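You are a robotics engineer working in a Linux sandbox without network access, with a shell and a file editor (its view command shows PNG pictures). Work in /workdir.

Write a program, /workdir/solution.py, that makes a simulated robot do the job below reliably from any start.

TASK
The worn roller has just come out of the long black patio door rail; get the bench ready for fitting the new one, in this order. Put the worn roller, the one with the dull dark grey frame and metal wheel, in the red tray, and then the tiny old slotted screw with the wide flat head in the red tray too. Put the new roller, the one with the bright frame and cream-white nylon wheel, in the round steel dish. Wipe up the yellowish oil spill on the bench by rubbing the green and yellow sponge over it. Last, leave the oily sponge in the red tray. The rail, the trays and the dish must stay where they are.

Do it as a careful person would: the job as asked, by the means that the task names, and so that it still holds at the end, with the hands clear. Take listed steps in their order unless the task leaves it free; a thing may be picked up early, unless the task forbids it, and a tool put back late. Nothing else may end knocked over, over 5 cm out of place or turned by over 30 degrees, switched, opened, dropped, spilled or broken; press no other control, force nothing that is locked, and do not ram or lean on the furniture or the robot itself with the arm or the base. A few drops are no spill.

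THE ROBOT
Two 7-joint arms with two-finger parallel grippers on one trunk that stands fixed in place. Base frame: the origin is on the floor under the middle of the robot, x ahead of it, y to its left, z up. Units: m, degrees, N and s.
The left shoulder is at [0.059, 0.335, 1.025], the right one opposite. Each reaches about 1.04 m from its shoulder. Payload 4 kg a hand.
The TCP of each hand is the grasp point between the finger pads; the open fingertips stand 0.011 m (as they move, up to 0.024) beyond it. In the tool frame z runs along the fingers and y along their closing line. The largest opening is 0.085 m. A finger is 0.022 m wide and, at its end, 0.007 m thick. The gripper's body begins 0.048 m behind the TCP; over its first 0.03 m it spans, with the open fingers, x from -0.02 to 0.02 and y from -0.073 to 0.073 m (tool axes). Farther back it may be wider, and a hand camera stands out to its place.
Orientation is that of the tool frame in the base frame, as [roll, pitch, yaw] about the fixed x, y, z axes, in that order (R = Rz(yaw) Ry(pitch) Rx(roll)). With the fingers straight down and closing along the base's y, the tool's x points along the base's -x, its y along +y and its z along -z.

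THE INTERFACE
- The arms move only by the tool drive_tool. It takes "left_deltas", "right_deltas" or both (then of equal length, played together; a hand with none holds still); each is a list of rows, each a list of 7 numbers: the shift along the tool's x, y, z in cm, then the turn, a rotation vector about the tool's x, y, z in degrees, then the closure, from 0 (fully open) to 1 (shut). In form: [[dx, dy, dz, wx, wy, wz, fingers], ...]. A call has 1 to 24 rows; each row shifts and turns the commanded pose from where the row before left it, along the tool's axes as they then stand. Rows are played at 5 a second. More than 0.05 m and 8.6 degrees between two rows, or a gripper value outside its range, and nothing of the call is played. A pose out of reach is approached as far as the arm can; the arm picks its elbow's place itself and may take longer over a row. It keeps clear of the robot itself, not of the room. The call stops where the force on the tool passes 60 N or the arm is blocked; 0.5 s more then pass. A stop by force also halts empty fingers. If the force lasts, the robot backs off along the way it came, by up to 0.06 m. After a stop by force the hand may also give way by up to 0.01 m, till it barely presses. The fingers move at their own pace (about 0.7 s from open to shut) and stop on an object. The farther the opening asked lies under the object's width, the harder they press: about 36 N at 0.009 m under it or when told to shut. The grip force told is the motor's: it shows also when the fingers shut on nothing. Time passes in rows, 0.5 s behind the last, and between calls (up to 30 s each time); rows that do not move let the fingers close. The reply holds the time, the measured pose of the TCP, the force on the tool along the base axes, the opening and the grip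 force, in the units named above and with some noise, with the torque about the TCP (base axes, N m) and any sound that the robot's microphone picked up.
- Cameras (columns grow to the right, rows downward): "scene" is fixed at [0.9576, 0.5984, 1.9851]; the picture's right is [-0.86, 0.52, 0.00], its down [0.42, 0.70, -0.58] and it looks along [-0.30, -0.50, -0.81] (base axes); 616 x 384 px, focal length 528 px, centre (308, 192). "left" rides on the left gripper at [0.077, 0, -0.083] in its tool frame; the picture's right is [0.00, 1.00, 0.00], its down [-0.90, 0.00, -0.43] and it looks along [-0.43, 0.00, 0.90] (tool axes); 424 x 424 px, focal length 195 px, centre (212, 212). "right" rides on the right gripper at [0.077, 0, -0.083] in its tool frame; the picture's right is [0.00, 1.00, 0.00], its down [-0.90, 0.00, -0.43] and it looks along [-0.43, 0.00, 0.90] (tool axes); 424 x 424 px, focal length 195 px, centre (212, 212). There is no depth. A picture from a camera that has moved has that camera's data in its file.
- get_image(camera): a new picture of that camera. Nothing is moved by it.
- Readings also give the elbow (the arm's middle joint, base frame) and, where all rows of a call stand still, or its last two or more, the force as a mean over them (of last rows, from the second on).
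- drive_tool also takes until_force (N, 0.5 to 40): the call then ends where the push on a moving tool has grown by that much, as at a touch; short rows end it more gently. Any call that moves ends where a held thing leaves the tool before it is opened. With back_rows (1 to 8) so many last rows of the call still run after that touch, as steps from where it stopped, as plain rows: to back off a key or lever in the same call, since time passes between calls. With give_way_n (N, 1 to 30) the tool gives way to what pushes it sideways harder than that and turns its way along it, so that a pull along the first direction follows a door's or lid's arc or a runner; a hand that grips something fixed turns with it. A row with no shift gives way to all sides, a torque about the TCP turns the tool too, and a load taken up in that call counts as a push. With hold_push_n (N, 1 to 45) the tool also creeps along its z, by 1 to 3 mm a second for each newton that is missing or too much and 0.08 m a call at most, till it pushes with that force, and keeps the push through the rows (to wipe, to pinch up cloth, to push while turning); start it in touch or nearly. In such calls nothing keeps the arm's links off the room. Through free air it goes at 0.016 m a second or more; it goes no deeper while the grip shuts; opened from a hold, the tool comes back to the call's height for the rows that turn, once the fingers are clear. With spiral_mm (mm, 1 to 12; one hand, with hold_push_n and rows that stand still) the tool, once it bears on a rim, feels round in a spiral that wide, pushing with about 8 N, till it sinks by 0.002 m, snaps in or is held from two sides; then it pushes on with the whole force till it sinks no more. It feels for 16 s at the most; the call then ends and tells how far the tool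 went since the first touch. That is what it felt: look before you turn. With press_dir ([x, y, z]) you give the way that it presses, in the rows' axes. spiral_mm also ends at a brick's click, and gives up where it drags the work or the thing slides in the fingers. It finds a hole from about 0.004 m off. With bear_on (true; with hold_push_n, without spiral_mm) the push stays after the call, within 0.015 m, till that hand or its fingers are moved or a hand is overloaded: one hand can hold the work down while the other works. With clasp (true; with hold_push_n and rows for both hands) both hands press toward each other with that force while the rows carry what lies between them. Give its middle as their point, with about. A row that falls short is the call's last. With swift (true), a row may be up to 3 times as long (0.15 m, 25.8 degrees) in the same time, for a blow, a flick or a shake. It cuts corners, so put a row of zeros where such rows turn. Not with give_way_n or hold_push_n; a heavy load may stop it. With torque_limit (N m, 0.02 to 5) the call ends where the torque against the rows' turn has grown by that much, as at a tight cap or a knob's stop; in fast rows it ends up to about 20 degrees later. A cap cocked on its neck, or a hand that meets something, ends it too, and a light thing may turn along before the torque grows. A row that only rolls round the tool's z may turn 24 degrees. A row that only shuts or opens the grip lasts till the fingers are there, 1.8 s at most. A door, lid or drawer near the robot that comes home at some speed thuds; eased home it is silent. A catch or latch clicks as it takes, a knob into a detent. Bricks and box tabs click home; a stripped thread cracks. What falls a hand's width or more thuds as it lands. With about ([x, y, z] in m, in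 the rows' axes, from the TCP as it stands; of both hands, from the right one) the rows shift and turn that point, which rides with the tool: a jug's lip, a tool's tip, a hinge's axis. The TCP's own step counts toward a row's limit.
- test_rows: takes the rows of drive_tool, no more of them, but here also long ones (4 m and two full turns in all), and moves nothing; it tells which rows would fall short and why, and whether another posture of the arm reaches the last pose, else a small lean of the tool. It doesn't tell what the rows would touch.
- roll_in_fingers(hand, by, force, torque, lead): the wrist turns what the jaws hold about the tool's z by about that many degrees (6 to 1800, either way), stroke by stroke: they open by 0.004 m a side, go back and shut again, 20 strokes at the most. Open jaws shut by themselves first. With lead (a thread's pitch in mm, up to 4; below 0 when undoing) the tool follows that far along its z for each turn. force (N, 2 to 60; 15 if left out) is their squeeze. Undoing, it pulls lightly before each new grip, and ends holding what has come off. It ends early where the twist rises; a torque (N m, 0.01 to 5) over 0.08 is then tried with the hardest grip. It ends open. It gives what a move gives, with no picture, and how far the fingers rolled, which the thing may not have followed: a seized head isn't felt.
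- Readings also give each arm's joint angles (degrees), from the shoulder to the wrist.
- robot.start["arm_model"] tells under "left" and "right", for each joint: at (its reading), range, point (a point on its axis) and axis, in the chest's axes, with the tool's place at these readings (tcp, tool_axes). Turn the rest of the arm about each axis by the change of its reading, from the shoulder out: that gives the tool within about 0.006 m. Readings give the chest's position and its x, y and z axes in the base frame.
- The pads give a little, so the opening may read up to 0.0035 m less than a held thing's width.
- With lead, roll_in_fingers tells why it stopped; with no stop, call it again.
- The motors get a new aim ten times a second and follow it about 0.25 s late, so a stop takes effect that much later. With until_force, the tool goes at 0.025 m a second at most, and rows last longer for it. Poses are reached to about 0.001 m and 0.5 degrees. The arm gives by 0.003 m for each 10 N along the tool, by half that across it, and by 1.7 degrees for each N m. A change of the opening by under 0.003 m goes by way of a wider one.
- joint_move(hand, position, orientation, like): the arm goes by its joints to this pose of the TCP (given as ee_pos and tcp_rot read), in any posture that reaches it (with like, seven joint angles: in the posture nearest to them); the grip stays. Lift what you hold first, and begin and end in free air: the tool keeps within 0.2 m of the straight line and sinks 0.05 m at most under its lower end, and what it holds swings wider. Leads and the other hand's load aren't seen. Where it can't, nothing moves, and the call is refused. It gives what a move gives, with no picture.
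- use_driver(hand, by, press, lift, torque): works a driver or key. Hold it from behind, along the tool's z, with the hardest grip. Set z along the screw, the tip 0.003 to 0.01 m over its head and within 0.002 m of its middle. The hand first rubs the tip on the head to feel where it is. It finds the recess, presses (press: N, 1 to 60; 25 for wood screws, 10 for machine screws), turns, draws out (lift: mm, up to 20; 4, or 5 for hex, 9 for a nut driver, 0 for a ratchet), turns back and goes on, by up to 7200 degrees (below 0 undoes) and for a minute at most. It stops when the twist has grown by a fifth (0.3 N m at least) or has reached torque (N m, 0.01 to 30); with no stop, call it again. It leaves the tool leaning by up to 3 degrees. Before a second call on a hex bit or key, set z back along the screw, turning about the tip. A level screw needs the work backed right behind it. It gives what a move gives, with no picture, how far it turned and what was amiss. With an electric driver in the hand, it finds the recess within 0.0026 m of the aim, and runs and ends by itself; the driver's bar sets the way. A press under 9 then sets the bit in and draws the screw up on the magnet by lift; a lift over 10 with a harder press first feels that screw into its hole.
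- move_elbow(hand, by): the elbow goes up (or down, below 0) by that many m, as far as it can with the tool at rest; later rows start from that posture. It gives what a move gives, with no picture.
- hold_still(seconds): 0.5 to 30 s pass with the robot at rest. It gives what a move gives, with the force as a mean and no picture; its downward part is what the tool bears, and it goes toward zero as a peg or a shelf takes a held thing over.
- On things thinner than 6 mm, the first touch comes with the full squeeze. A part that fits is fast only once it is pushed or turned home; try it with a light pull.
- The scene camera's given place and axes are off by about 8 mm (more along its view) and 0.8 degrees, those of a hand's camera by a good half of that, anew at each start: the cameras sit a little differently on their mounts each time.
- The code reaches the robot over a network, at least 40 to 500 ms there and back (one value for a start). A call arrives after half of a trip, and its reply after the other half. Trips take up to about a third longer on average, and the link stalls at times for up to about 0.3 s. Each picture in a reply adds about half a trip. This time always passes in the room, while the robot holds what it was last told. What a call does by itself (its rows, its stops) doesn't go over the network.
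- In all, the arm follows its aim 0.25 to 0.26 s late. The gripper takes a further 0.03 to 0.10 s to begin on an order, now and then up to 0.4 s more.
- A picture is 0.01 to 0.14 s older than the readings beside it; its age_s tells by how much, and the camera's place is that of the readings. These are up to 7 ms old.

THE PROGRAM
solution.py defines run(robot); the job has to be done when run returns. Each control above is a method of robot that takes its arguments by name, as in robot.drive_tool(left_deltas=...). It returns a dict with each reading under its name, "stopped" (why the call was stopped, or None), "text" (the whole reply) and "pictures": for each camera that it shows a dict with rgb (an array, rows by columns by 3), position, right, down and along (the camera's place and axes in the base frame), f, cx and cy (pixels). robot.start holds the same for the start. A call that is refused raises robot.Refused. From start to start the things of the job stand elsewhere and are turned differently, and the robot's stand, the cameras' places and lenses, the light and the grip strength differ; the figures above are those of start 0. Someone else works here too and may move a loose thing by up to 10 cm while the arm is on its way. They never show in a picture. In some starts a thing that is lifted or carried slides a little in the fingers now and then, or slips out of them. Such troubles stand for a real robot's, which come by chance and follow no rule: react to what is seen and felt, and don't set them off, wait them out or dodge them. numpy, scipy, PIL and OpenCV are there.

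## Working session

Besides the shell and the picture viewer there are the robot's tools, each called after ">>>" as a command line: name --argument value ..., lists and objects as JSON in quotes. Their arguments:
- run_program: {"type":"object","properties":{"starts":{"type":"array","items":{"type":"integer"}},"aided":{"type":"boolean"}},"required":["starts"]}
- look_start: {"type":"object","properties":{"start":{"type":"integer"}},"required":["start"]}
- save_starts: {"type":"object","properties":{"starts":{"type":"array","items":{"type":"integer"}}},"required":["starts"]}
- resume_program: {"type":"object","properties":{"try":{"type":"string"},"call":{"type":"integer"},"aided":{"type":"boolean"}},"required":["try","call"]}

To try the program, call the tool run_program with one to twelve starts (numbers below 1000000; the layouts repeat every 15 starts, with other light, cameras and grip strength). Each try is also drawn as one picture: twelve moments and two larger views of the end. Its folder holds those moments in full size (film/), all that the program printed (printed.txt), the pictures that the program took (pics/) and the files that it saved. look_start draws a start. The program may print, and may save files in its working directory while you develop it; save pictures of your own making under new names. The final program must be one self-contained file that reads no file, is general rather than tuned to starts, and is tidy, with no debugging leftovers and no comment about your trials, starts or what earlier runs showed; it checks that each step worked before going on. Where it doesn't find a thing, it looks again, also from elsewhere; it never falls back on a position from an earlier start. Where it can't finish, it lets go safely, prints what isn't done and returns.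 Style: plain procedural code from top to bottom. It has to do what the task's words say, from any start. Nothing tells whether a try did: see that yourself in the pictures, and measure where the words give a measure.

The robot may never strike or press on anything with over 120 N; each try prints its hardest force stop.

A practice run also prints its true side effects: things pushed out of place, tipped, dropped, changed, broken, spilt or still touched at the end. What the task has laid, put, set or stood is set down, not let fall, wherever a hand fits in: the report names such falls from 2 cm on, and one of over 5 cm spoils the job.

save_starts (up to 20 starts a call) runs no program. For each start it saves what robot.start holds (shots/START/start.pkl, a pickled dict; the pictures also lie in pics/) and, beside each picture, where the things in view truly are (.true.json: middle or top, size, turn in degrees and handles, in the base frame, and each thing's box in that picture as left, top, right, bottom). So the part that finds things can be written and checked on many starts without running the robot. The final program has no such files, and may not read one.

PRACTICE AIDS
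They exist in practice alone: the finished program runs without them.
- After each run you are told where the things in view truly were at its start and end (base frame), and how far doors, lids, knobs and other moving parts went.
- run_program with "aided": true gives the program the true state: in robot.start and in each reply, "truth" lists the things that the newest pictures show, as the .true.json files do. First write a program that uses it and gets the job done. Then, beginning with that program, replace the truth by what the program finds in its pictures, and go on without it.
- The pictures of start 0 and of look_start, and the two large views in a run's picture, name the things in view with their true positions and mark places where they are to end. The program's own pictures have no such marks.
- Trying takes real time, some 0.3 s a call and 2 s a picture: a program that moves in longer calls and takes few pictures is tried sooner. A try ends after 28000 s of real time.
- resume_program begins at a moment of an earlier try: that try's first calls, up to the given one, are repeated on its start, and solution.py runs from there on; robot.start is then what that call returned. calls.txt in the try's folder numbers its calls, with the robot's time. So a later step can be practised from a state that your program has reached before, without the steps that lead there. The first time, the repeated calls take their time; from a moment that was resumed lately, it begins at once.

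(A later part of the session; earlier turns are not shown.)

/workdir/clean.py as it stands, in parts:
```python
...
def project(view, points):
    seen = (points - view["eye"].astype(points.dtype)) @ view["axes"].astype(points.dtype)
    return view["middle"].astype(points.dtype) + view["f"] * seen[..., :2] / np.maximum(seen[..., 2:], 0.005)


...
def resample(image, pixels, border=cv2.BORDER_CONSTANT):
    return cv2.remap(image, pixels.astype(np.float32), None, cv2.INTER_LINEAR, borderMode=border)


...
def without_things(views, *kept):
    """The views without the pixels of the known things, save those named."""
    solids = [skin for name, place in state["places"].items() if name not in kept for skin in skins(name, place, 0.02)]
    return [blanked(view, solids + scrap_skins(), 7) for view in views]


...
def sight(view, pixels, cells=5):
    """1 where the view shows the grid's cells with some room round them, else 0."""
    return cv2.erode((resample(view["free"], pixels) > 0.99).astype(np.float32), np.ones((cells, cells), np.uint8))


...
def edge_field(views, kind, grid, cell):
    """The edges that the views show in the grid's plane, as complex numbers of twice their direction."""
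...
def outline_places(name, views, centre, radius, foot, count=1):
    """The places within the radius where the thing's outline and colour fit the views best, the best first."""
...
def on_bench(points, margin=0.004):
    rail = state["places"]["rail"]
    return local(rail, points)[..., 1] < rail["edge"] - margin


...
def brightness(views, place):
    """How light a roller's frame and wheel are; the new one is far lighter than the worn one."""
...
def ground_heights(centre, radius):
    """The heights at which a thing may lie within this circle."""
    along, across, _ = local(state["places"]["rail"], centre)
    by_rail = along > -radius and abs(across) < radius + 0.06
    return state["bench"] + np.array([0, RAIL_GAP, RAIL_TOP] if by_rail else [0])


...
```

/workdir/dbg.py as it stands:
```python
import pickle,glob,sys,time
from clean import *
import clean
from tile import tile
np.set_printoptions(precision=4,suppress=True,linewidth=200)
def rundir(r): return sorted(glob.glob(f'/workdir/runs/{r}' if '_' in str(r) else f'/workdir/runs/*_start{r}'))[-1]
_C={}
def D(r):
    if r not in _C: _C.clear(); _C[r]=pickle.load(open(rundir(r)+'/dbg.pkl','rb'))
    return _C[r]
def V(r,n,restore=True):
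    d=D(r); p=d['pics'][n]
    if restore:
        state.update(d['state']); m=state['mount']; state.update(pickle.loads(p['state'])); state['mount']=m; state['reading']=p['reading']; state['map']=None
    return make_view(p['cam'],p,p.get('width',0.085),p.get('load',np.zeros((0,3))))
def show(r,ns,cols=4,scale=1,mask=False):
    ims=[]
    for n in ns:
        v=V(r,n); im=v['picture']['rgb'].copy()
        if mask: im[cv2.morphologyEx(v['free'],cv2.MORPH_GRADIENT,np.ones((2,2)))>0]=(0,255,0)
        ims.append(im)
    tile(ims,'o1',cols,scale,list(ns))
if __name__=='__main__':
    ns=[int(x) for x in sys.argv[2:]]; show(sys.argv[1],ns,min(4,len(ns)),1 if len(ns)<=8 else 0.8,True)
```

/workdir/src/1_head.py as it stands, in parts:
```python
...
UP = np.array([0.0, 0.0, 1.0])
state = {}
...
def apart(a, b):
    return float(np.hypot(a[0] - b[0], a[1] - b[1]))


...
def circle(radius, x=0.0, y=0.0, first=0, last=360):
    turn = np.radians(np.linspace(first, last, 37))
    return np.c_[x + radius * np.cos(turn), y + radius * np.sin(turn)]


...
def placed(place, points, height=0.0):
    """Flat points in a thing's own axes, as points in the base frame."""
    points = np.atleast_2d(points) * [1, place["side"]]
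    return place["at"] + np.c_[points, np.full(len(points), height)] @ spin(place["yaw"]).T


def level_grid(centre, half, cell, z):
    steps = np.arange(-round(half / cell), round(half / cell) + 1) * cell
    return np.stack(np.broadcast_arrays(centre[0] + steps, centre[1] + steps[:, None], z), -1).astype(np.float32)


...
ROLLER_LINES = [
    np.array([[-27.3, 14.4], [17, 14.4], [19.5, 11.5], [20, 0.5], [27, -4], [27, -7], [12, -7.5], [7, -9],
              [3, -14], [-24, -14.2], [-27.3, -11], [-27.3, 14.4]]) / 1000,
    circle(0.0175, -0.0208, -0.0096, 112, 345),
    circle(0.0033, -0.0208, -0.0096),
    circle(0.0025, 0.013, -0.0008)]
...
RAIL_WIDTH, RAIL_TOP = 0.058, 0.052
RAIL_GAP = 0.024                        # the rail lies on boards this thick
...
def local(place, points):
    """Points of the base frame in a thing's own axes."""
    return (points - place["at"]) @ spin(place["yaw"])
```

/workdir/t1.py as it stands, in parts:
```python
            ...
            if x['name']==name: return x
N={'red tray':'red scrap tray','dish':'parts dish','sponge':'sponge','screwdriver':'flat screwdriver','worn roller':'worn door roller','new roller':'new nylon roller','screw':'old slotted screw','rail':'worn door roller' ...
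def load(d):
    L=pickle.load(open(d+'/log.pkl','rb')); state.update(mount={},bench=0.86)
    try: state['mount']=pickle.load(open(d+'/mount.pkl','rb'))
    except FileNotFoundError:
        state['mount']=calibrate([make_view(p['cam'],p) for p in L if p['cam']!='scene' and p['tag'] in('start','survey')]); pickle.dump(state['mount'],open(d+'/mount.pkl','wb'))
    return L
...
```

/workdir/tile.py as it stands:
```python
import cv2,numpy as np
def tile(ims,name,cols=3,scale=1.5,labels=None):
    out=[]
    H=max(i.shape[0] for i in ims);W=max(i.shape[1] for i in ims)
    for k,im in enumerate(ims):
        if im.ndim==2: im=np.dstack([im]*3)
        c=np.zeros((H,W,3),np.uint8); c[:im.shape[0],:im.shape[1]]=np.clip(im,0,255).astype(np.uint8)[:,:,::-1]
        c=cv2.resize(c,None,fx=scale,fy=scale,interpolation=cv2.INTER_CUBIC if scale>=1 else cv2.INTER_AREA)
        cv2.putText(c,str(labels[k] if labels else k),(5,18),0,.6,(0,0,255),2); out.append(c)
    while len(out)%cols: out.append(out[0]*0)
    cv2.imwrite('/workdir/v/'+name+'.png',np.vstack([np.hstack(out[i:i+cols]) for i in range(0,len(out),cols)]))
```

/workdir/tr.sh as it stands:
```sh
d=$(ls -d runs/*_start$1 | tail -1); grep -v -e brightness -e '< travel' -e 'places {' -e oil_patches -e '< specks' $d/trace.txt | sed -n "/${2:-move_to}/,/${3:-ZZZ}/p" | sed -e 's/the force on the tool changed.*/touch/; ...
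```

View /workdir/runs/026_start127/film.png

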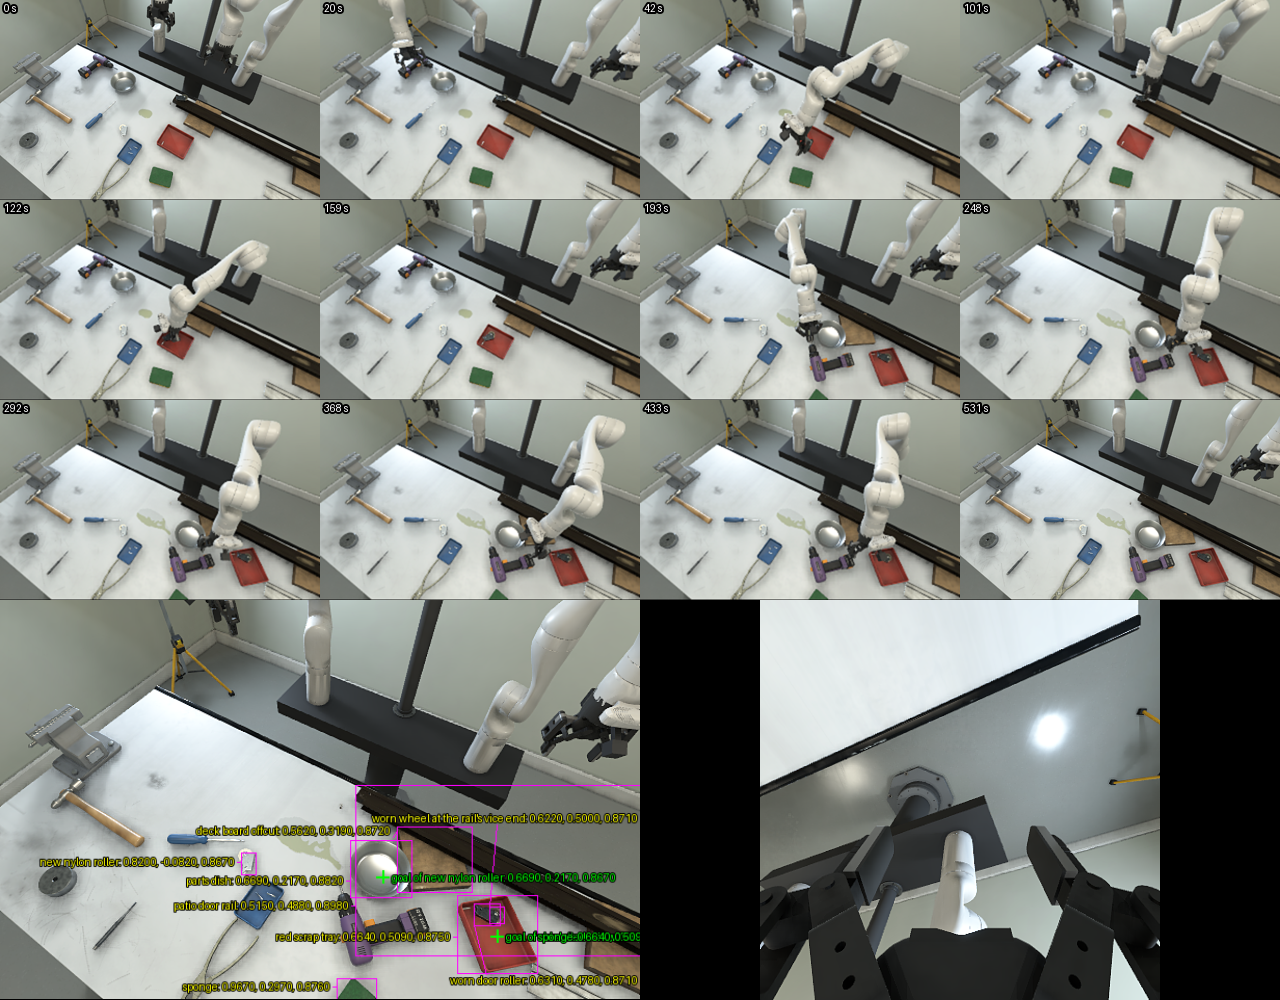

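```bash
cd /workdir; sh tr.sh 127 'identify_screw' | head -50; grep 'places {' runs/026_start127/trace.txt | tail -1 | rev | cut -c1-200 | rev; python - <<'E'
from dbg import *
for p in D(127)['pics'][:24]:
    print(p['n'],[t['centre'] for t in p['truth'] if 'slotted' in t['name']],end=' ')
E
```

```text
> identify_screw [[0.5455 0.0405 0.8695],[ 0.4955 -0.4835 0.8695]]
 #51 left 7 t 130.8 [0.5108, 0.0394, 0.9507] F [-0.2, -0.4, 0.2] w 0.0852 g 0.1 
 #52 pic v15 left
 #53 left 14 t 134.4 [0.5337, 0.07, 0.9485] F [-0.6, 0.2, -0.1] w 0.0852 g 0.0 
 #54 pic v16 left
 < spot screw [v15] [0.5455 0.0405 0.8695] 0.012 => {at=[0.5452 0.0392 0.8595] score=0.3591 yaw=60.24} 
 < spot screw [v16] [0.5455 0.0405 0.8695] 0.012 => {at=[0.5425 0.0355 0.8595] yaw=0 score=0} 
 #55 left 13 t 138.0 [0.3594, 0.4554, 1.1673] F [-0.7, 0.6, 1.3] w 0.0852 g 0.0 
 #56 right 8 t 140.2 [0.4649, -0.4914, 0.9494] F [-0.2, -0.3, 0.2] w 0.0852 g 0.1 
 #57 pic v17 right
 #58 right 14 t 143.9 [0.4765, -0.4585, 0.9499] F [1.1, 0.8, -0.6] w 0.0852 g 0.1 
 #59 pic v18 right
 < spot screw [v17] [ 0.4955 -0.4835 0.8695] 0.012 => None 
 < spot screw [v18] [ 0.4955 -0.4835 0.8695] 0.012 => None 
 < spot screw [v17,v18] [ 0.4955 -0.4835 0.8695] 0.12 => {at=[ 0.5046 -0.3857 0.8595] score=0.2955 yaw=82.6} 
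< identify_screw => {at=[ 0.5046 -0.3857 0.8595] score=0.2955 yaw=82.6} (19.3s)
> move_to screw red tray
 > pick_up screw red tray
 < plan_grip screw red tray => {hand=left pose=[ 0.5031 -0.3802 0.8887 285.0417 30. ] opening=0.022 way=[-0.1298 0.4829 0.866 ] cost=54.79 goal=red tray} 
 #60 right 8 t 147.7 [0.3585, -0.4555, 1.1637] F [1.0, -0.2, 0.0] w 0.0852 g 0.2 
 #61 left 22 t 152.9 [0.4883, -0.3403, 0.9896] F [-0.9, 0.9, -0.4] w 0.0852 g 0.0 
 #62 pic v19 left
 < spot dish [v19] [ 0.5724 -0.2683 0.8595] 0.008 => {at=[ 0.5739 -0.2629 0.8595] score=0.2979 yaw=0} 
 < spot screw [v19] [ 0.5046 -0.3857 0.8595] 0.015 => {at=[ 0.5081 -0.3927 0.8595] score=0.2532 yaw=88.85} 
 < plan_grip screw red tray => {hand=right pose=[ 0.5081 -0.389 0.888 270.0417 10. ] opening=0.04 way=[-0.0001 0.1736 0.9848] cost=44.37 goal=bench} 
 #63 left 22 t 158.9 [0.36, 0.4552, 1.1644] F [-0.1, 0.2, -0.8] w 0.0852 g 0.0 
 #64 right 11 t 161.8 [0.5094, -0.3798, 0.9379] F [-0.3, -0.2, -0.2] w 0.0852 g 0.0 
 #65 pic v20 right
 < spot dish [v20] [ 0.5724 -0.2683 0.8595] 0.008 => None 
 < spot dish [v20] [ 0.5724 -0.2683 0.8595] 0.12 => None 
 < spot screw [v20] [ 0.5081 -0.3927 0.8595] 0.015 => {at=[ 0.5025 -0.3865 0.8595] score=0.3047 yaw=87.44} 
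 < plan_grip screw red tray => {hand=right pose=[ 0.5025 -0.3809 0.8887 270.0417 30. ] opening=0.04 way=[-0.0004 0.5 0.866 ] cost=46.56 goal=red tray} 
 > close_on screw {hand=right pose=[ 0.5025 -0.3809 0.8887 270.0417 30. ] opening=0.04 way=[-0.0004 0.5 0.866 ] cost=46.56 goal=red tray}
 #66 right 3 t 164.6 [0.5092, -0.38, 0.9383] F [0.3, 0.3, 0.1] w 0.0396 g 0.1 
 #67 right 3 t 165.8 [0.5028, -0.3565, 0.9307] F [0.3, -0.8, 0.6] w 0.0396 g 0.1 
 #68 right 6 uf=5 t 167.7 [0.503, -0.3709, 0.9057] F [-0.1, 0.3, -0.3] w 0.0396 g 0.1 
 #69 right 5 uf=4 t 169.3 [0.5016, -0.3806, 0.8908] F [-0.2, -0.3, 0.3] w 0.0396 g 0.0 
 #70 right 6 uf=3 t 171.1 [0.5023, -0.3803, 0.8849] F [-0.5, 0.2, 0.4] w 0.0397 g 0.3  row 6 : touch
 #71 right 1 t 171.9 [0.5023, -0.3804, 0.8872] F [-0.2, 1.2, 0.6] w 0.0395 g 0.1 
 #72 right 6 t 174.6 [0.5017, -0.3803, 0.8877] F [0.2, -0.7, 1.8] w 0.0083 g 26.3 
 #73 right 6 t 176.4 [0.5019, -0.3553, 0.9355] F [-1.6, -1.4, -3.6] w 0.0083 g 25.7 
 < close_on => True (13.8s)
 < pick_up => red tray (35.0s)
 > deliver red tray
 > check_container red tray
 #74 right 22 t 181.6 [0.6013, 0.1698, 0.9586] F [0.7, -3.8, -2.3] w 0.0083 g 26.2 
 #75 pic v21 right
 < spot red tray [v21] [0.7295 0.1695 0.8595] 0.008 => None 
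 < spot red tray [v21] [0.7295 0.1695 0.8595] 0.12 => None 
 < spot sponge [v21] [0.9102 0.1949 0.8595] 0.008 => None 
0 [] 1 [] 2 [] 3 [] 4 [[0.545, 0.039, 0.868]] 5 [[0.545, 0.039, 0.868]] 6 [[0.545, 0.039, 0.868]] 7 [[0.545, 0.039, 0.868]] 8 [[0.545, 0.039, 0.868]] 9 [[0.545, 0.039, 0.868]] 10 [[0.545, 0.039, 0.868]] 11 [[0.545, 0.039, 0.868]] 12 [[0.545, 0.039, 0.868]] 13 [[0.545, 0.039, 0.868]] 14 [[0.545, 0.039, 0.868]] 15 [[0.545, 0.039, 0.868]] 16 [[0.545, 0.039, 0.868]] 17 [[0.545, 0.039, 0.868]] 18 [[0.545, 0.039, 0.868]] 19 [] 20 [] 21 [[0.545, 0.039, 0.868]] 22 [] 23 [] bash: rev: command not found
bash: rev: command not found
```

```bash
cd /workdir; python dbg.py 127 15 16 17 18 19 20
```

```text
(no output)
```

View /workdir/v/o1.png

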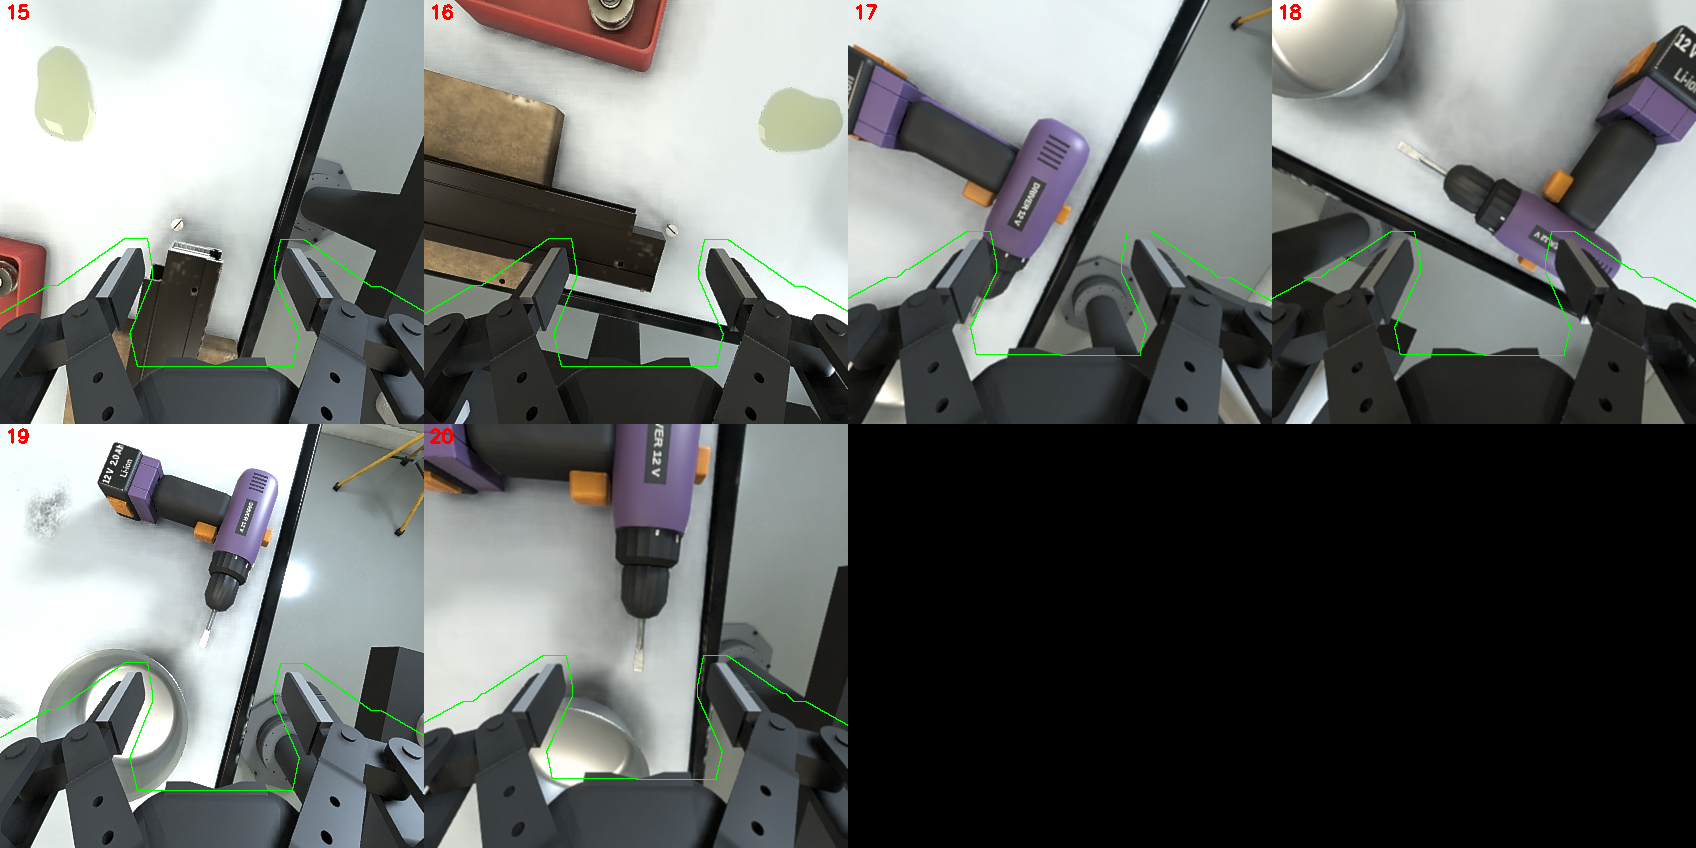

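```bash
cd /workdir; cat > t8.py <<'E'
from dbg import *
d=D(121); print(len(d['pics']), d['state']['mount'])
vs=[V(121,n) for n in range(1,11)]
state.update(d['state']); print({k:(v['at'],round(v['yaw'],1),v.get('edge'),v.get('score')) for k,v in state['places'].items()})
for b in (0.855,0.86):
  for nm,c,f in (('worn roller',[0.308,0.495],RAIL_TOP),('new roller',[0.768,0.678],0)):
    ps=outline_places(nm,vs,np.r_[c,b],0.03,b+f,2)
    print(b,nm,[(p['at'],round(p['yaw']),round(p['score'],3),brightness(vs,p)) for p in ps])
show(121,range(1,11),4,0.8)
E
python t8.py
```

```text
31 {'right': array([ 0.0032,  0.    , -0.0046, -0.0047,  0.    ,  0.0018]), 'left': array([-0.0029, -0.0042, -0.0035,  0.0032,  0.0007,  0.0038])}
{'red tray': (array([0.396 , 0.7076, 0.855 ]), np.float64(135.0), None, np.float64(0.5143079596477468)), 'dish': (array([0.5305, 0.2717, 0.855 ]), 0.0, None, np.float64(0.44206707827429964)), 'rail': (array([0.3381, 0.4792, 0.855 ]), np.float64(134.7), np.float64(0.08000000000000003), None), 'board': (array([0.215 , 0.6163, 0.855 ]), np.float64(134.7), np.float64(0.08000000000000003), None), 'blue tray': (array([0.6207, 0.6991, 0.855 ]), np.float64(45.1), None, np.float64(0.49167945694173587)), 'sponge': (array([0.53 , 0.629, 0.855]), np.float64(135.2), None, np.float64(0.4838425051568144)), 'screwdriver': (array([0.7404, 0.4656, 0.855 ]), np.float64(-141.5), None, np.float64(0.5782692283269486))}
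0.855 worn roller [(array([0.3058, 0.4947, 0.907 ]), -32, np.float64(0.229), np.float32(-1.073358)), (array([0.3158, 0.4693, 0.907 ]), 154, np.float64(0.184), np.float32(-1.1091899))]
0.855 new roller [(array([0.773 , 0.6762, 0.855 ]), -19, np.float64(0.229), np.float32(-0.09892066)), (array([0.7572, 0.6786, 0.855 ]), 1, np.float64(0.2), np.float32(-0.1398911))]
0.86 worn roller [(array([0.3068, 0.4959, 0.912 ]), -24, np.float64(0.339), np.float32(-1.1759324)), (array([0.3218, 0.4708, 0.912 ]), 137, np.float64(0.247), np.float32(-1.0148743))]
0.86 new roller [(array([0.7666, 0.6786, 0.86  ]), -18, np.float64(0.314), np.float32(-0.084139906)), (array([0.7536, 0.6748, 0.86  ]), -6, np.float64(0.177), np.float32(-0.19234328))]
```

View /workdir/v/o1.png

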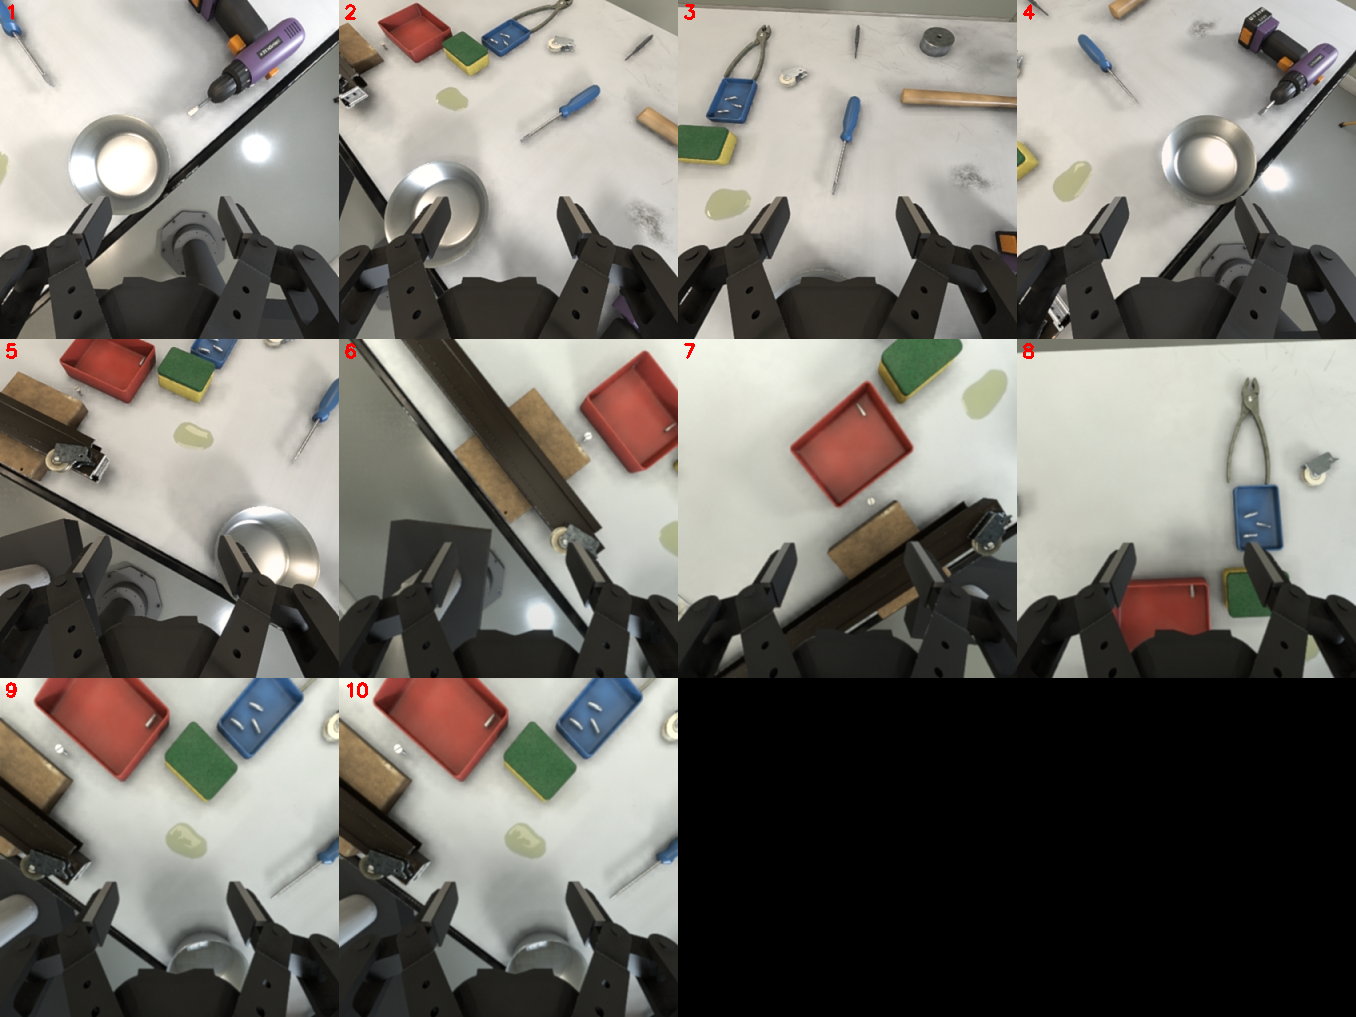

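```bash
cd /workdir; nproc; free -g | head -2; cat >> dbg.py <<'E'
def allruns(first=16): return [r.split('/')[-1] for r in sorted(glob.glob('/workdir/runs/*_start*')) if int(r.split('/')[-1][:3])>=first and glob.glob(r+'/dbg.pkl') and 'guess_bench' in open(r+'/trace.txt').read()]
def truth(r,n,key):
    ps=D(r)['pics']
    for p in [ps[n]]+ps[:n][::-1]+ps[n:]:
        for t in p['truth'] or []:
            if key in t['name']: return np.array(t['centre'])
def pmap(f,xs):
    import multiprocessing as mp; cv2.setNumThreads(1)
    with mp.Pool(int(__import__('os').cpu_count() and len(__import__('os').sched_getaffinity(0)))) as P: return P.map(f,xs,1)
E
cat > t8.py <<'E'
from dbg import *
def f(r):
    d=D(r); vs=[V(r,n) for n in range(1,11)]; V(r,11); state['bench']=0.8597
    for k in('worn roller','new roller'): state['places'].pop(k,None)
    vs=without_things(vs,'rail','red tray','dish'); out=r[4:]+' '+[l for l in open(rundir(r)+'/trace.txt') if 'guess_bench' in l][0].split('=>')[1].split()[0]
    ps=[p for ft in (0,RAIL_GAP,RAIL_TOP) for p in outline_places('worn roller',vs,state['centre'],0.45,state['bench']+ft,3)]
    ts=[truth(r,5,k) for k in('worn door','new nylon')]
    def single(p):
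        o=sorted(vs,key=lambda v:np.linalg.norm(v['eye']-p['at']))
        o=[v for v in o if sight(v,project(v,p['at'][None,None]+0.012*UP),1)][:3]
        return max([q['score'] for v in o for q in outline_places('worn roller',[v],p['at'],0.008,p['at'][2])] or [0])
    for t in ts:
        q=[p for p in ps if apart(p['at'],t)<0.006 and abs(p['at'][2]+.007-t[2])<0.01]
        out+=' T %.2f/%.2f b%.2f'%(q[0]['score'],single(q[0]),brightness(vs,q[0])) if q else ' T none'
    fs=sorted([p for p in ps if all(apart(p['at'],t)>0.006 or abs(p['at'][2]+.007-t[2])>0.01 for t in ts)],key=lambda p:-p['score'])[:3]
    return out+' F '+' '.join('%.2f/%.2f(%d)'%(p['score'],single(p),min(apart(p['at'],t) for t in ts)*1000) for p in fs)
print('\n'.join(pmap(f,allruns())))
E
export OMP_NUM_THREADS=1 OPENBLAS_NUM_THREADS=1; time python t8.py
```

```text
2
               total        used        free      shared  buff/cache   available
Mem:               3           0           3           0           0           3
start13 0.86 T 0.34/0.36 b-0.86 T 0.34/0.50 b-0.10 F 0.28/0.27(466) 0.26/0.27(411) 0.26/0.30(303)
start14 0.86 T 0.36/0.36 b-1.10 T 0.42/0.51 b-0.18 F 0.27/0.26(251) 0.27/0.27(251) 0.27/0.30(253)
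start1 0.855 T 0.39/0.39 b-1.18 T 0.32/0.39 b-0.09 F 0.27/0.27(553) 0.26/0.25(368) 0.25/0.26(563)
start13 0.86 T 0.36/0.42 b-0.83 T 0.36/0.52 b-0.10 F 0.27/0.27(466) 0.27/0.33(301) 0.25/0.30(280)
start2 0.855 T 0.33/0.37 b-0.84 T 0.43/0.56 b-0.00 F 0.33/0.31(377) 0.29/0.28(402) 0.28/0.28(254)
start3 0.86 T 0.37/0.40 b-0.99 T 0.39/0.46 b-0.07 F 0.26/0.30(397) 0.25/0.31(323) 0.25/0.26(258)
start4 0.86 T 0.36/0.45 b-1.14 T 0.36/0.44 b-0.16 F 0.26/0.25(474) 0.25/0.25(339) 0.25/0.23(514)
start5 0.86 T 0.33/0.45 b-0.71 T 0.36/0.41 b-0.14 F 0.28/0.29(408) 0.27/0.29(224) 0.26/0.20(251)
start10 0.86 T 0.36/0.39 b-0.73 T 0.45/0.52 b0.08 F 0.30/0.28(306) 0.30/0.29(456) 0.30/0.27(313)
start11 0.86 T 0.31/0.35 b-0.82 T 0.39/0.39 b-0.02 F 0.29/0.32(106) 0.27/0.32(14) 0.27/0.29(76)
start12 0.855 T 0.38/0.36 b-1.09 T 0.43/0.48 b-0.03 F 0.29/0.27(409) 0.28/0.27(364) 0.28/0.26(289)
start13 0.86 T 0.37/0.40 b-0.83 T 0.39/0.52 b-0.09 F 0.27/0.27(467) 0.26/0.32(301) 0.26/0.27(411)
start6 0.86 T 0.34/0.37 b-1.04 T 0.40/0.45 b-0.11 F 0.28/0.27(423) 0.27/0.32(160) 0.25/0.31(433)
start7 0.855 T 0.35/0.34 b-0.87 T 0.37/0.46 b-0.11 F 0.29/0.28(256) 0.27/0.27(451) 0.27/0.28(491)
start8 0.86 T 0.37/0.39 b-1.06 T 0.37/0.38 b-0.15 F 0.33/0.36(181) 0.29/0.27(16) 0.28/0.30(73)
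start9 0.86 T 0.42/0.43 b-1.15 T 0.42/0.52 b0.05 F 0.29/0.29(316) 0.28/0.28(320) 0.27/0.31(9)
start120 0.86 T 0.36/0.39 b-0.58 T 0.32/0.53 b-0.05 F 0.28/0.31(267) 0.25/0.27(374) 0.25/0.24(249)
start121 0.855 T 0.34/0.36 b-1.20 T 0.32/0.44 b-0.08 F 0.29/0.29(351) 0.28/0.25(351) 0.26/0.23(543)
start122 0.855 T 0.36/0.43 b-0.73 T 0.43/0.56 b0.03 F 0.31/0.32(389) 0.29/0.29(416) 0.26/0.29(399)
start123 0.86 T 0.35/0.38 b-0.80 T 0.32/0.48 b-0.02 F 0.29/0.34(395) 0.27/0.29(384) 0.25/0.30(373)
start124 0.86 T 0.35/0.40 b-1.16 T 0.38/0.43 b-0.18 F 0.27/0.31(574) 0.26/0.27(577) 0.26/0.30(311)
start125 0.86 T 0.35/0.42 b-1.18 T 0.38/0.51 b-0.13 F 0.30/0.36(9) 0.28/0.31(224) 0.28/0.26(250)
start126 0.855 T 0.36/0.38 b-0.79 T 0.41/0.48 b-0.05 F 0.30/0.30(381) 0.28/0.31(405) 0.26/0.30(270)
start127 0.86 T 0.38/0.40 b-1.06 T 0.36/0.46 b0.05 F 0.26/0.27(298) 0.26/0.25(301) 0.25/0.30(486)
real	0m52.798s
user	1m40.028s
sys	0m2.033s
```

```bash
cd /workdir; cat > t9.py <<'E'
from dbg import *
def f(r):
    d=D(r); out=[]
    for p in d['pics']:
        if p['cam']=='scene' or p['n']<11: continue
        v=None
        for t in p['truth']:
            if t['name'] in('worn door roller','new nylon roller') and not len(p['load']):
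                v=v or V(r,p['n']); c=np.array(t['centre'])
                if apart(c,v['eye'])>0.6*(v['eye'][2]-c[2]) or v['eye'][2]-c[2]>0.2: continue
                q=outline_places('worn roller',[v],c,0.006,c[2]-0.0065)
                if not q or q[0]['score']<0.33: continue
                g=level_grid([-0.005,0],0.04,0.0005,0); G=placed(q[0],g.reshape(-1,3)[:,:2],0.013).reshape(g.shape).astype(np.float32)
                px=project(v,G)
                if sight(v,px).mean()<0.97: continue
                out.append((t['name'][0],np.exp(resample(v['light'],px)),edge_field([v],'light',np.ascontiguousarray(G[::2,::2]),0.001)))
    return out
o=sum(pmap(f,allruns()),[]); ims=[]
pickle.dump(o,open('v/rollers.pkl','wb'))
for k in 'wn':
    a=[x for x in o if x[0]==k]; print(len(a))
    im=cv2.resize(np.clip(np.mean([x[1] for x in a],0)*(330 if k=='w' else 200),0,255).astype(np.uint8),(644,644),interpolation=cv2.INTER_CUBIC)
    e=cv2.resize(np.clip(abs(np.mean([x[2] for x in a],0))*350,0,255).astype(np.uint8),(648,648),interpolation=cv2.INTER_CUBIC)[2:-2,2:-2]; e=np.dstack([e]*3)
    for l in ROLLER_LINES: cv2.polylines(e,[((l+[0.045,0.04])*8000+2).round().astype(np.int32)],False,(255,0,0),1)
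    ims+=[im,e]
tile(ims,'o1',2,0.9,list('abcd'))
E
export OMP_NUM_THREADS=1 OPENBLAS_NUM_THREADS=1; time python t9.py
```

```text
61
49
real	0m6.956s
user	0m10.965s
sys	0m1.628s
```

View /workdir/v/o1.png

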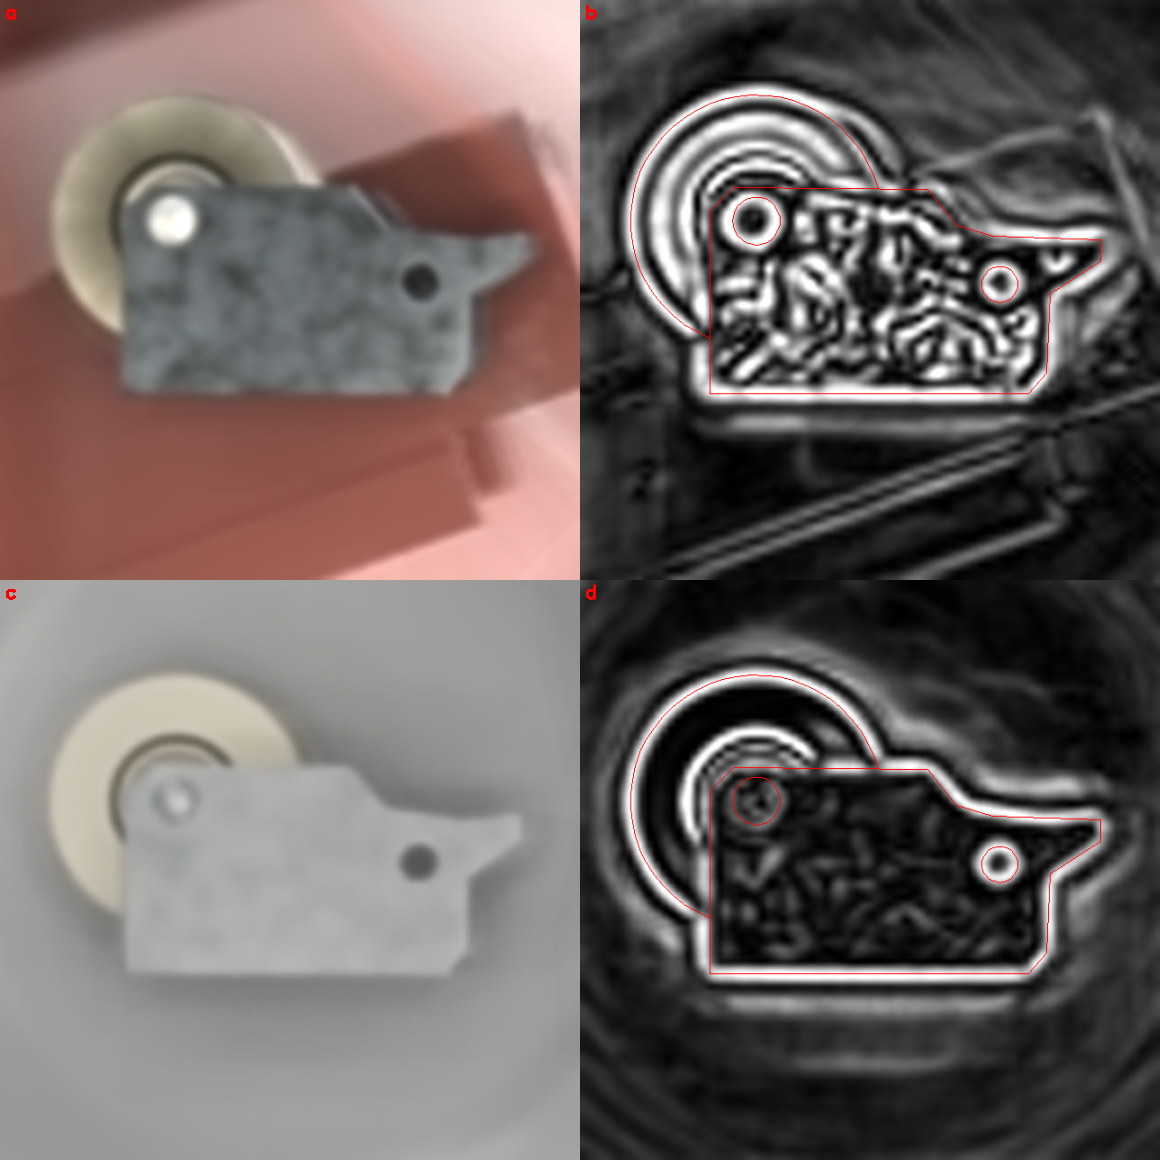

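```bash
cd /workdir; cat > t8.py <<'E'
from dbg import *
def colours(views,place):
    parts=[np.vstack([circle(0.006,-0.015,0.005),circle(0.006,0.002,0.004)]),circle(0.0135,-0.0208,-0.0096,140,320)]
    out=[]
    for part in parts:
        pts=placed(place,part,0.012)[None]; S=[]
        for v in views:
            px=project(v,pts); s=sight(v,px,1)[0]>0
            S.append(resample(v['light'],px)[0][s])
        S=np.vstack(S)
        out+=[np.median(S[:,1]),np.median(S[:,0]-S[:,1]),np.median(S[:,1]-S[:,2])] if len(S) else [np.nan]*3
    return out
def f(r):
    d=D(r); rows=[]
    sets=[(list(range(1,11)),b) for b in(0.8597,0.856)]+[([n],0.8597) for n in range(11,min(len(d['pics']),50))]
    for ns,b in sets:
        vs=[V(r,n) for n in ns]; V(r,max(ns[0],11)); state['bench']=b
        for k in('worn roller','new roller'): state['places'].pop(k,None)
        vs=without_things(vs,'rail','red tray','dish')
        c,rad=(state['centre'],0.45) if len(ns)>1 else (vs[0]['eye'],0.12)
        if len(ns)==1 and ns[0]%3: continue
        ts=[truth(r,ns[len(ns)//2],k) for k in('worn door','new nylon')]
        for ft in ground_heights(c,rad):
            for p in outline_places('worn roller',vs,c,rad,ft,4 if len(ns)>1 else 2):
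                along, across, height = local(state["places"]["rail"], p["at"])
                if not(height < 0.01 or (along > 0 and abs(across) < (0.035 if height > 0.04 else 0.1))) or not on_bench(p['at']): continue
                ds=[np.hypot(apart(p['at'],t),0.5*(p['at'][2]+.007-t[2])) for t in ts]
                rows.append((r,ns[0],b,int(np.argmin(ds)),min(ds),p['score'],*colours(vs,p),*p['at']))
    return rows
pickle.dump(sum(pmap(f,allruns()),[]),open('v/rc.pkl','wb'))
E
export OMP_NUM_THREADS=1 OPENBLAS_NUM_THREADS=1; time python t8.py; cat > t8b.py <<'E'
import pickle,numpy as np
np.set_printoptions(precision=2,suppress=True,linewidth=200)
R=pickle.load(open('v/rc.pkl','rb')); A=np.array([r[1:] for r in R])
n,b,k,d,s,fl,fr,fy,wl,wr,wy=A.T[:11]
for nm,m in (('survey',(n==1)&(b>.858)),('survey low',(n==1)&(b<.858)),('close',n>1)):
    for kk in (0,1):
        t=m&(d<0.005)&(k==kk); print(nm,kk,t.sum(),'score',np.nanpercentile(s[t],[0,5,50]),'fl',np.nanpercentile(fl[t],[0,5,95,100]),'fy',np.nanpercentile(fy[t],[0,100]),'wy-fy',np.nanpercentile((wy-fy)[t],[0,5,50,100]),'wr',np.nanpercentile(wr[t],[0,100]),'fr',np.nanpercentile(fr[t],[0,100]),'wl',np.nanpercentile(wl[t],[0,100]))
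    f=m&(d>0.03); print(' false',np.sort(s[f])[-8:]); f&=~(wy-fy<0.06)&~(abs(fr)>0.2)&~(abs(wr)>0.2); print(' false+colour',np.sort(s[f])[-8:])
    print(' near',np.sort(s[m&(d>0.005)&(d<0.03)&(wy-fy>0.06)])[-8:])
E
python t8b.py
```

```text
survey 0 24 score [0.31 0.33 0.36] fl [-1.26 -1.25 -0.96 -0.7 ] fy [-0.01  0.01] wy-fy [0.16 0.16 0.17 0.18] wr [0.03 0.07] fr [-0.07 -0.04] wl [-1.02 -0.26]
survey 1 24 score [0.32 0.32 0.38] fl [-0.5  -0.41 -0.05 -0.02] fy [-0.    0.02] wy-fy [0.01 0.02 0.08 0.11] wr [0.02 0.05] fr [-0.04 -0.  ] wl [0.05 0.12]
 false [0.27 0.27 0.27 0.28 0.28 0.29 0.29 0.3 ]
 false+colour [0.25 0.25 0.25 0.26 0.27 0.27 0.28 0.28]
 near [0.26]
survey low 0 11 score [0.23 0.23 0.25] fl [-1.25 -1.23 -0.94 -0.92] fy [-0.01  0.01] wy-fy [0.14 0.14 0.15 0.16] wr [0.02 0.07] fr [-0.07 -0.04] wl [-1.07 -0.33]
survey low 1 23 score [0.24 0.24 0.3 ] fl [-0.5  -0.39 -0.06 -0.02] fy [-0.01  0.01] wy-fy [0.01 0.02 0.08 0.1 ] wr [0.02 0.05] fr [-0.04 -0.  ] wl [0.04 0.12]
 false [0.28 0.28 0.28 0.28 0.28 0.28 0.29 0.3 ]
 false+colour [0.23 0.23 0.24 0.24 0.25 0.25 0.27 0.27]
 near [0.25]
close 0 54 score [0.26 0.32 0.41] fl [-1.31 -1.31 -0.37 -0.32] fy [-0.05  0.01] wy-fy [0.14 0.16 0.17 0.19] wr [0.03 0.07] fr [-0.08 -0.03] wl [-1.19 -0.13]
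close 1 34 score [0.3  0.34 0.43] fl [-0.72 -0.53  0.2   0.24] fy [-0.04  0.02] wy-fy [0.01 0.03 0.1  0.14] wr [0.   0.05] fr [-0.06  0.05] wl [-0.37  0.11]
 false [0.3  0.31 0.31 0.31 0.31 0.31 0.32 0.34]
 false+colour [0.29 0.29 0.29 0.3  0.3  0.31 0.31 0.34]
 near [0.3  0.3  0.31 0.31 0.31 0.31 0.32 0.33]
real	2m25.337s
user	4m39.509s
sys	0m3.004s
```

```bash
cd /workdir; cat >> t8b.py <<'E'
from dbg import *
ims=[];lab=[]
for m in ((n==1)&(b>.858),n>1):
    idx=[i for i in np.argsort(-s) if m[i] and d[i]>0.03][:16]
    for i in sorted(idx):
        r=R[i][0]; at=A[i,11:14]; vs=[V(r,q) for q in (range(1,11) if n[i]==1 else [int(n[i])])]
        vs=[v for v in vs if sight(v,project(v,at[None,None]),1)] or vs
        v=min(vs,key=lambda v:np.linalg.norm(v['eye']-at))
        ims.append(resample(v['picture']['rgb'],project(v,level_grid(at,0.06,0.0008,at[2]+0.013)))); lab.append('%.2f'%s[i])
tile(ims,'o1',8,1,lab)
E
python t8b.py >/dev/null
```

```text
(no output)
```

View /workdir/v/o1.png

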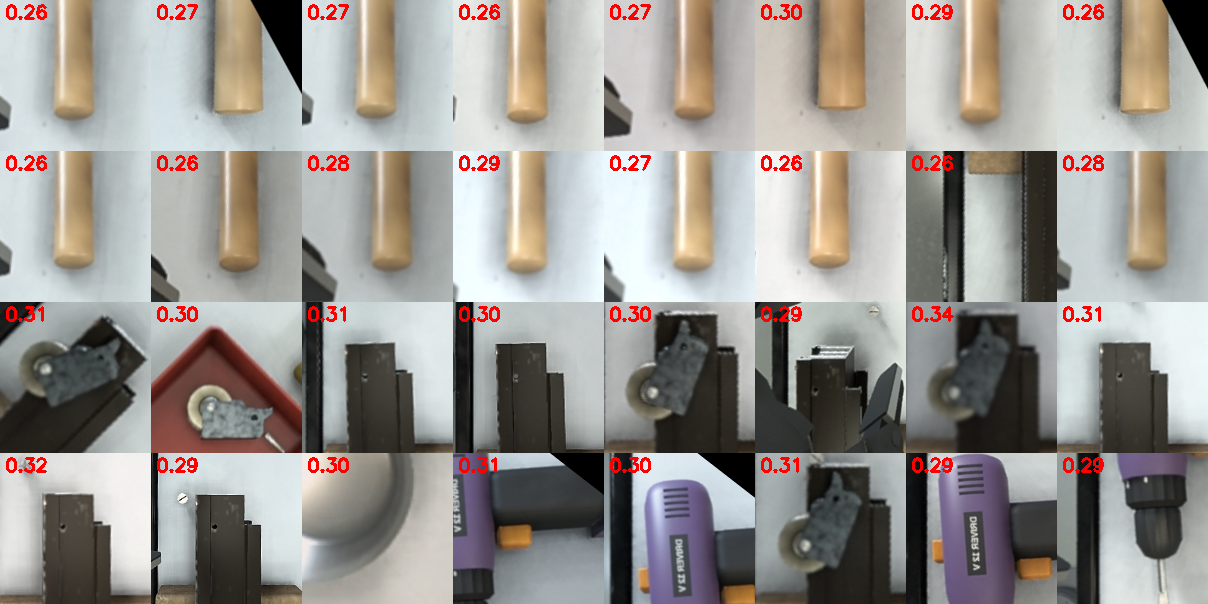

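```bash
cd /workdir; cat > t8b.py <<'E'
import pickle,numpy as np
np.set_printoptions(precision=2,suppress=True,linewidth=200)
R=pickle.load(open('v/rc.pkl','rb')); A=np.array([r[1:] for r in R])
n,b,k,d,s,fl,fr,fy,wl,wr,wy=A.T[:11]
C=np.c_[fr,fy,wr,wy]; lv=(fl+wl)/2
for kk,ex in ((0,[-0.055,-0.01,0.05,0.16]),(1,[-0.01,0,0.03,0.07])):
  dev=np.nanmax(abs(C-ex),1)
  t=(d<0.005)&(k==kk); print('true dev',np.sort(dev[t])[-6:],'lv',np.sort(lv[t])[[0,1,2,-5,-4,-3,-2,-1]], 'wl',np.sort(wl[t])[[0,1,2,3,-4,-3,-2,-1]])
  for nm,m in (('survey',(n==1)),('close',n>1)):
    f=m&(d>0.03)&~(dev>0.08)&~((lv+0.38)*(1 if kk else -1)<(0 if nm=='survey' else -0.3))
    i=np.argsort(-s*f)[:8]; print(nm,kk,s[i],d[i],dev[i],lv[i])
E
python t8b.py 2>/dev/null
```

```text
true dev [0.03 0.03 0.04 0.04 0.05 0.05] lv [-1.23 -1.2  -1.2  -0.31 -0.29 -0.26 -0.26 -0.25] wl [-1.19 -1.16 -1.15 -1.13 -0.2  -0.18 -0.14 -0.13]
survey 0 [0.34 0.26 0.25 0.22 0.34 0.26 0.24 0.23] [0.   0.3  0.3  0.28 0.   0.3  0.   0.28] [0.08 0.3  0.16 0.77 0.01 0.29 0.11 0.78] [-0.11 -0.3  -0.34 -1.18 -0.87 -0.27 -0.11 -1.18]
close 0 [0.34 0.31 0.31 0.3  0.29 0.27 0.27 0.27] [0.03 0.03 0.03 0.03 0.03 0.03 0.05 0.04] [0.02 0.02 0.02 0.01 0.01 0.02 0.01 0.03] [-0.76 -0.94 -0.86 -0.84 -0.9  -1.28 -1.14 -1.24]
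true dev [0.05 0.05 0.06 0.06 0.06 0.09] lv [-0.49 -0.39 -0.35  0.11  0.11  0.15  0.16  0.17] wl [-0.37 -0.35 -0.29 -0.22  0.12  0.12  0.12  0.12]
survey 1 [0.26 0.25 0.25 0.24 0.23 0.23 0.23 0.23] [0.26 0.27 0.26 0.27 0.26 0.26 0.26 0.19] [0.05 0.06 0.04 0.06 0.05 0.07 0.05 0.12] [-0.26 -0.14 -0.21 -0.27 -0.27 -0.2  -0.21 -1.31]
close 1 [0.28 0.28 0.27 0.26 0.26 0.26 0.25 0.25] [0.45 0.06 0.06 0.06 0.06 0.18 0.32 0.05] [0.06 0.07 0.07 0.06 0.07 0.06 0.08 0.05] [-0.67 -0.26 -0.25 -0.3  -0.32 -0.68 -0.67 -0.11]
```

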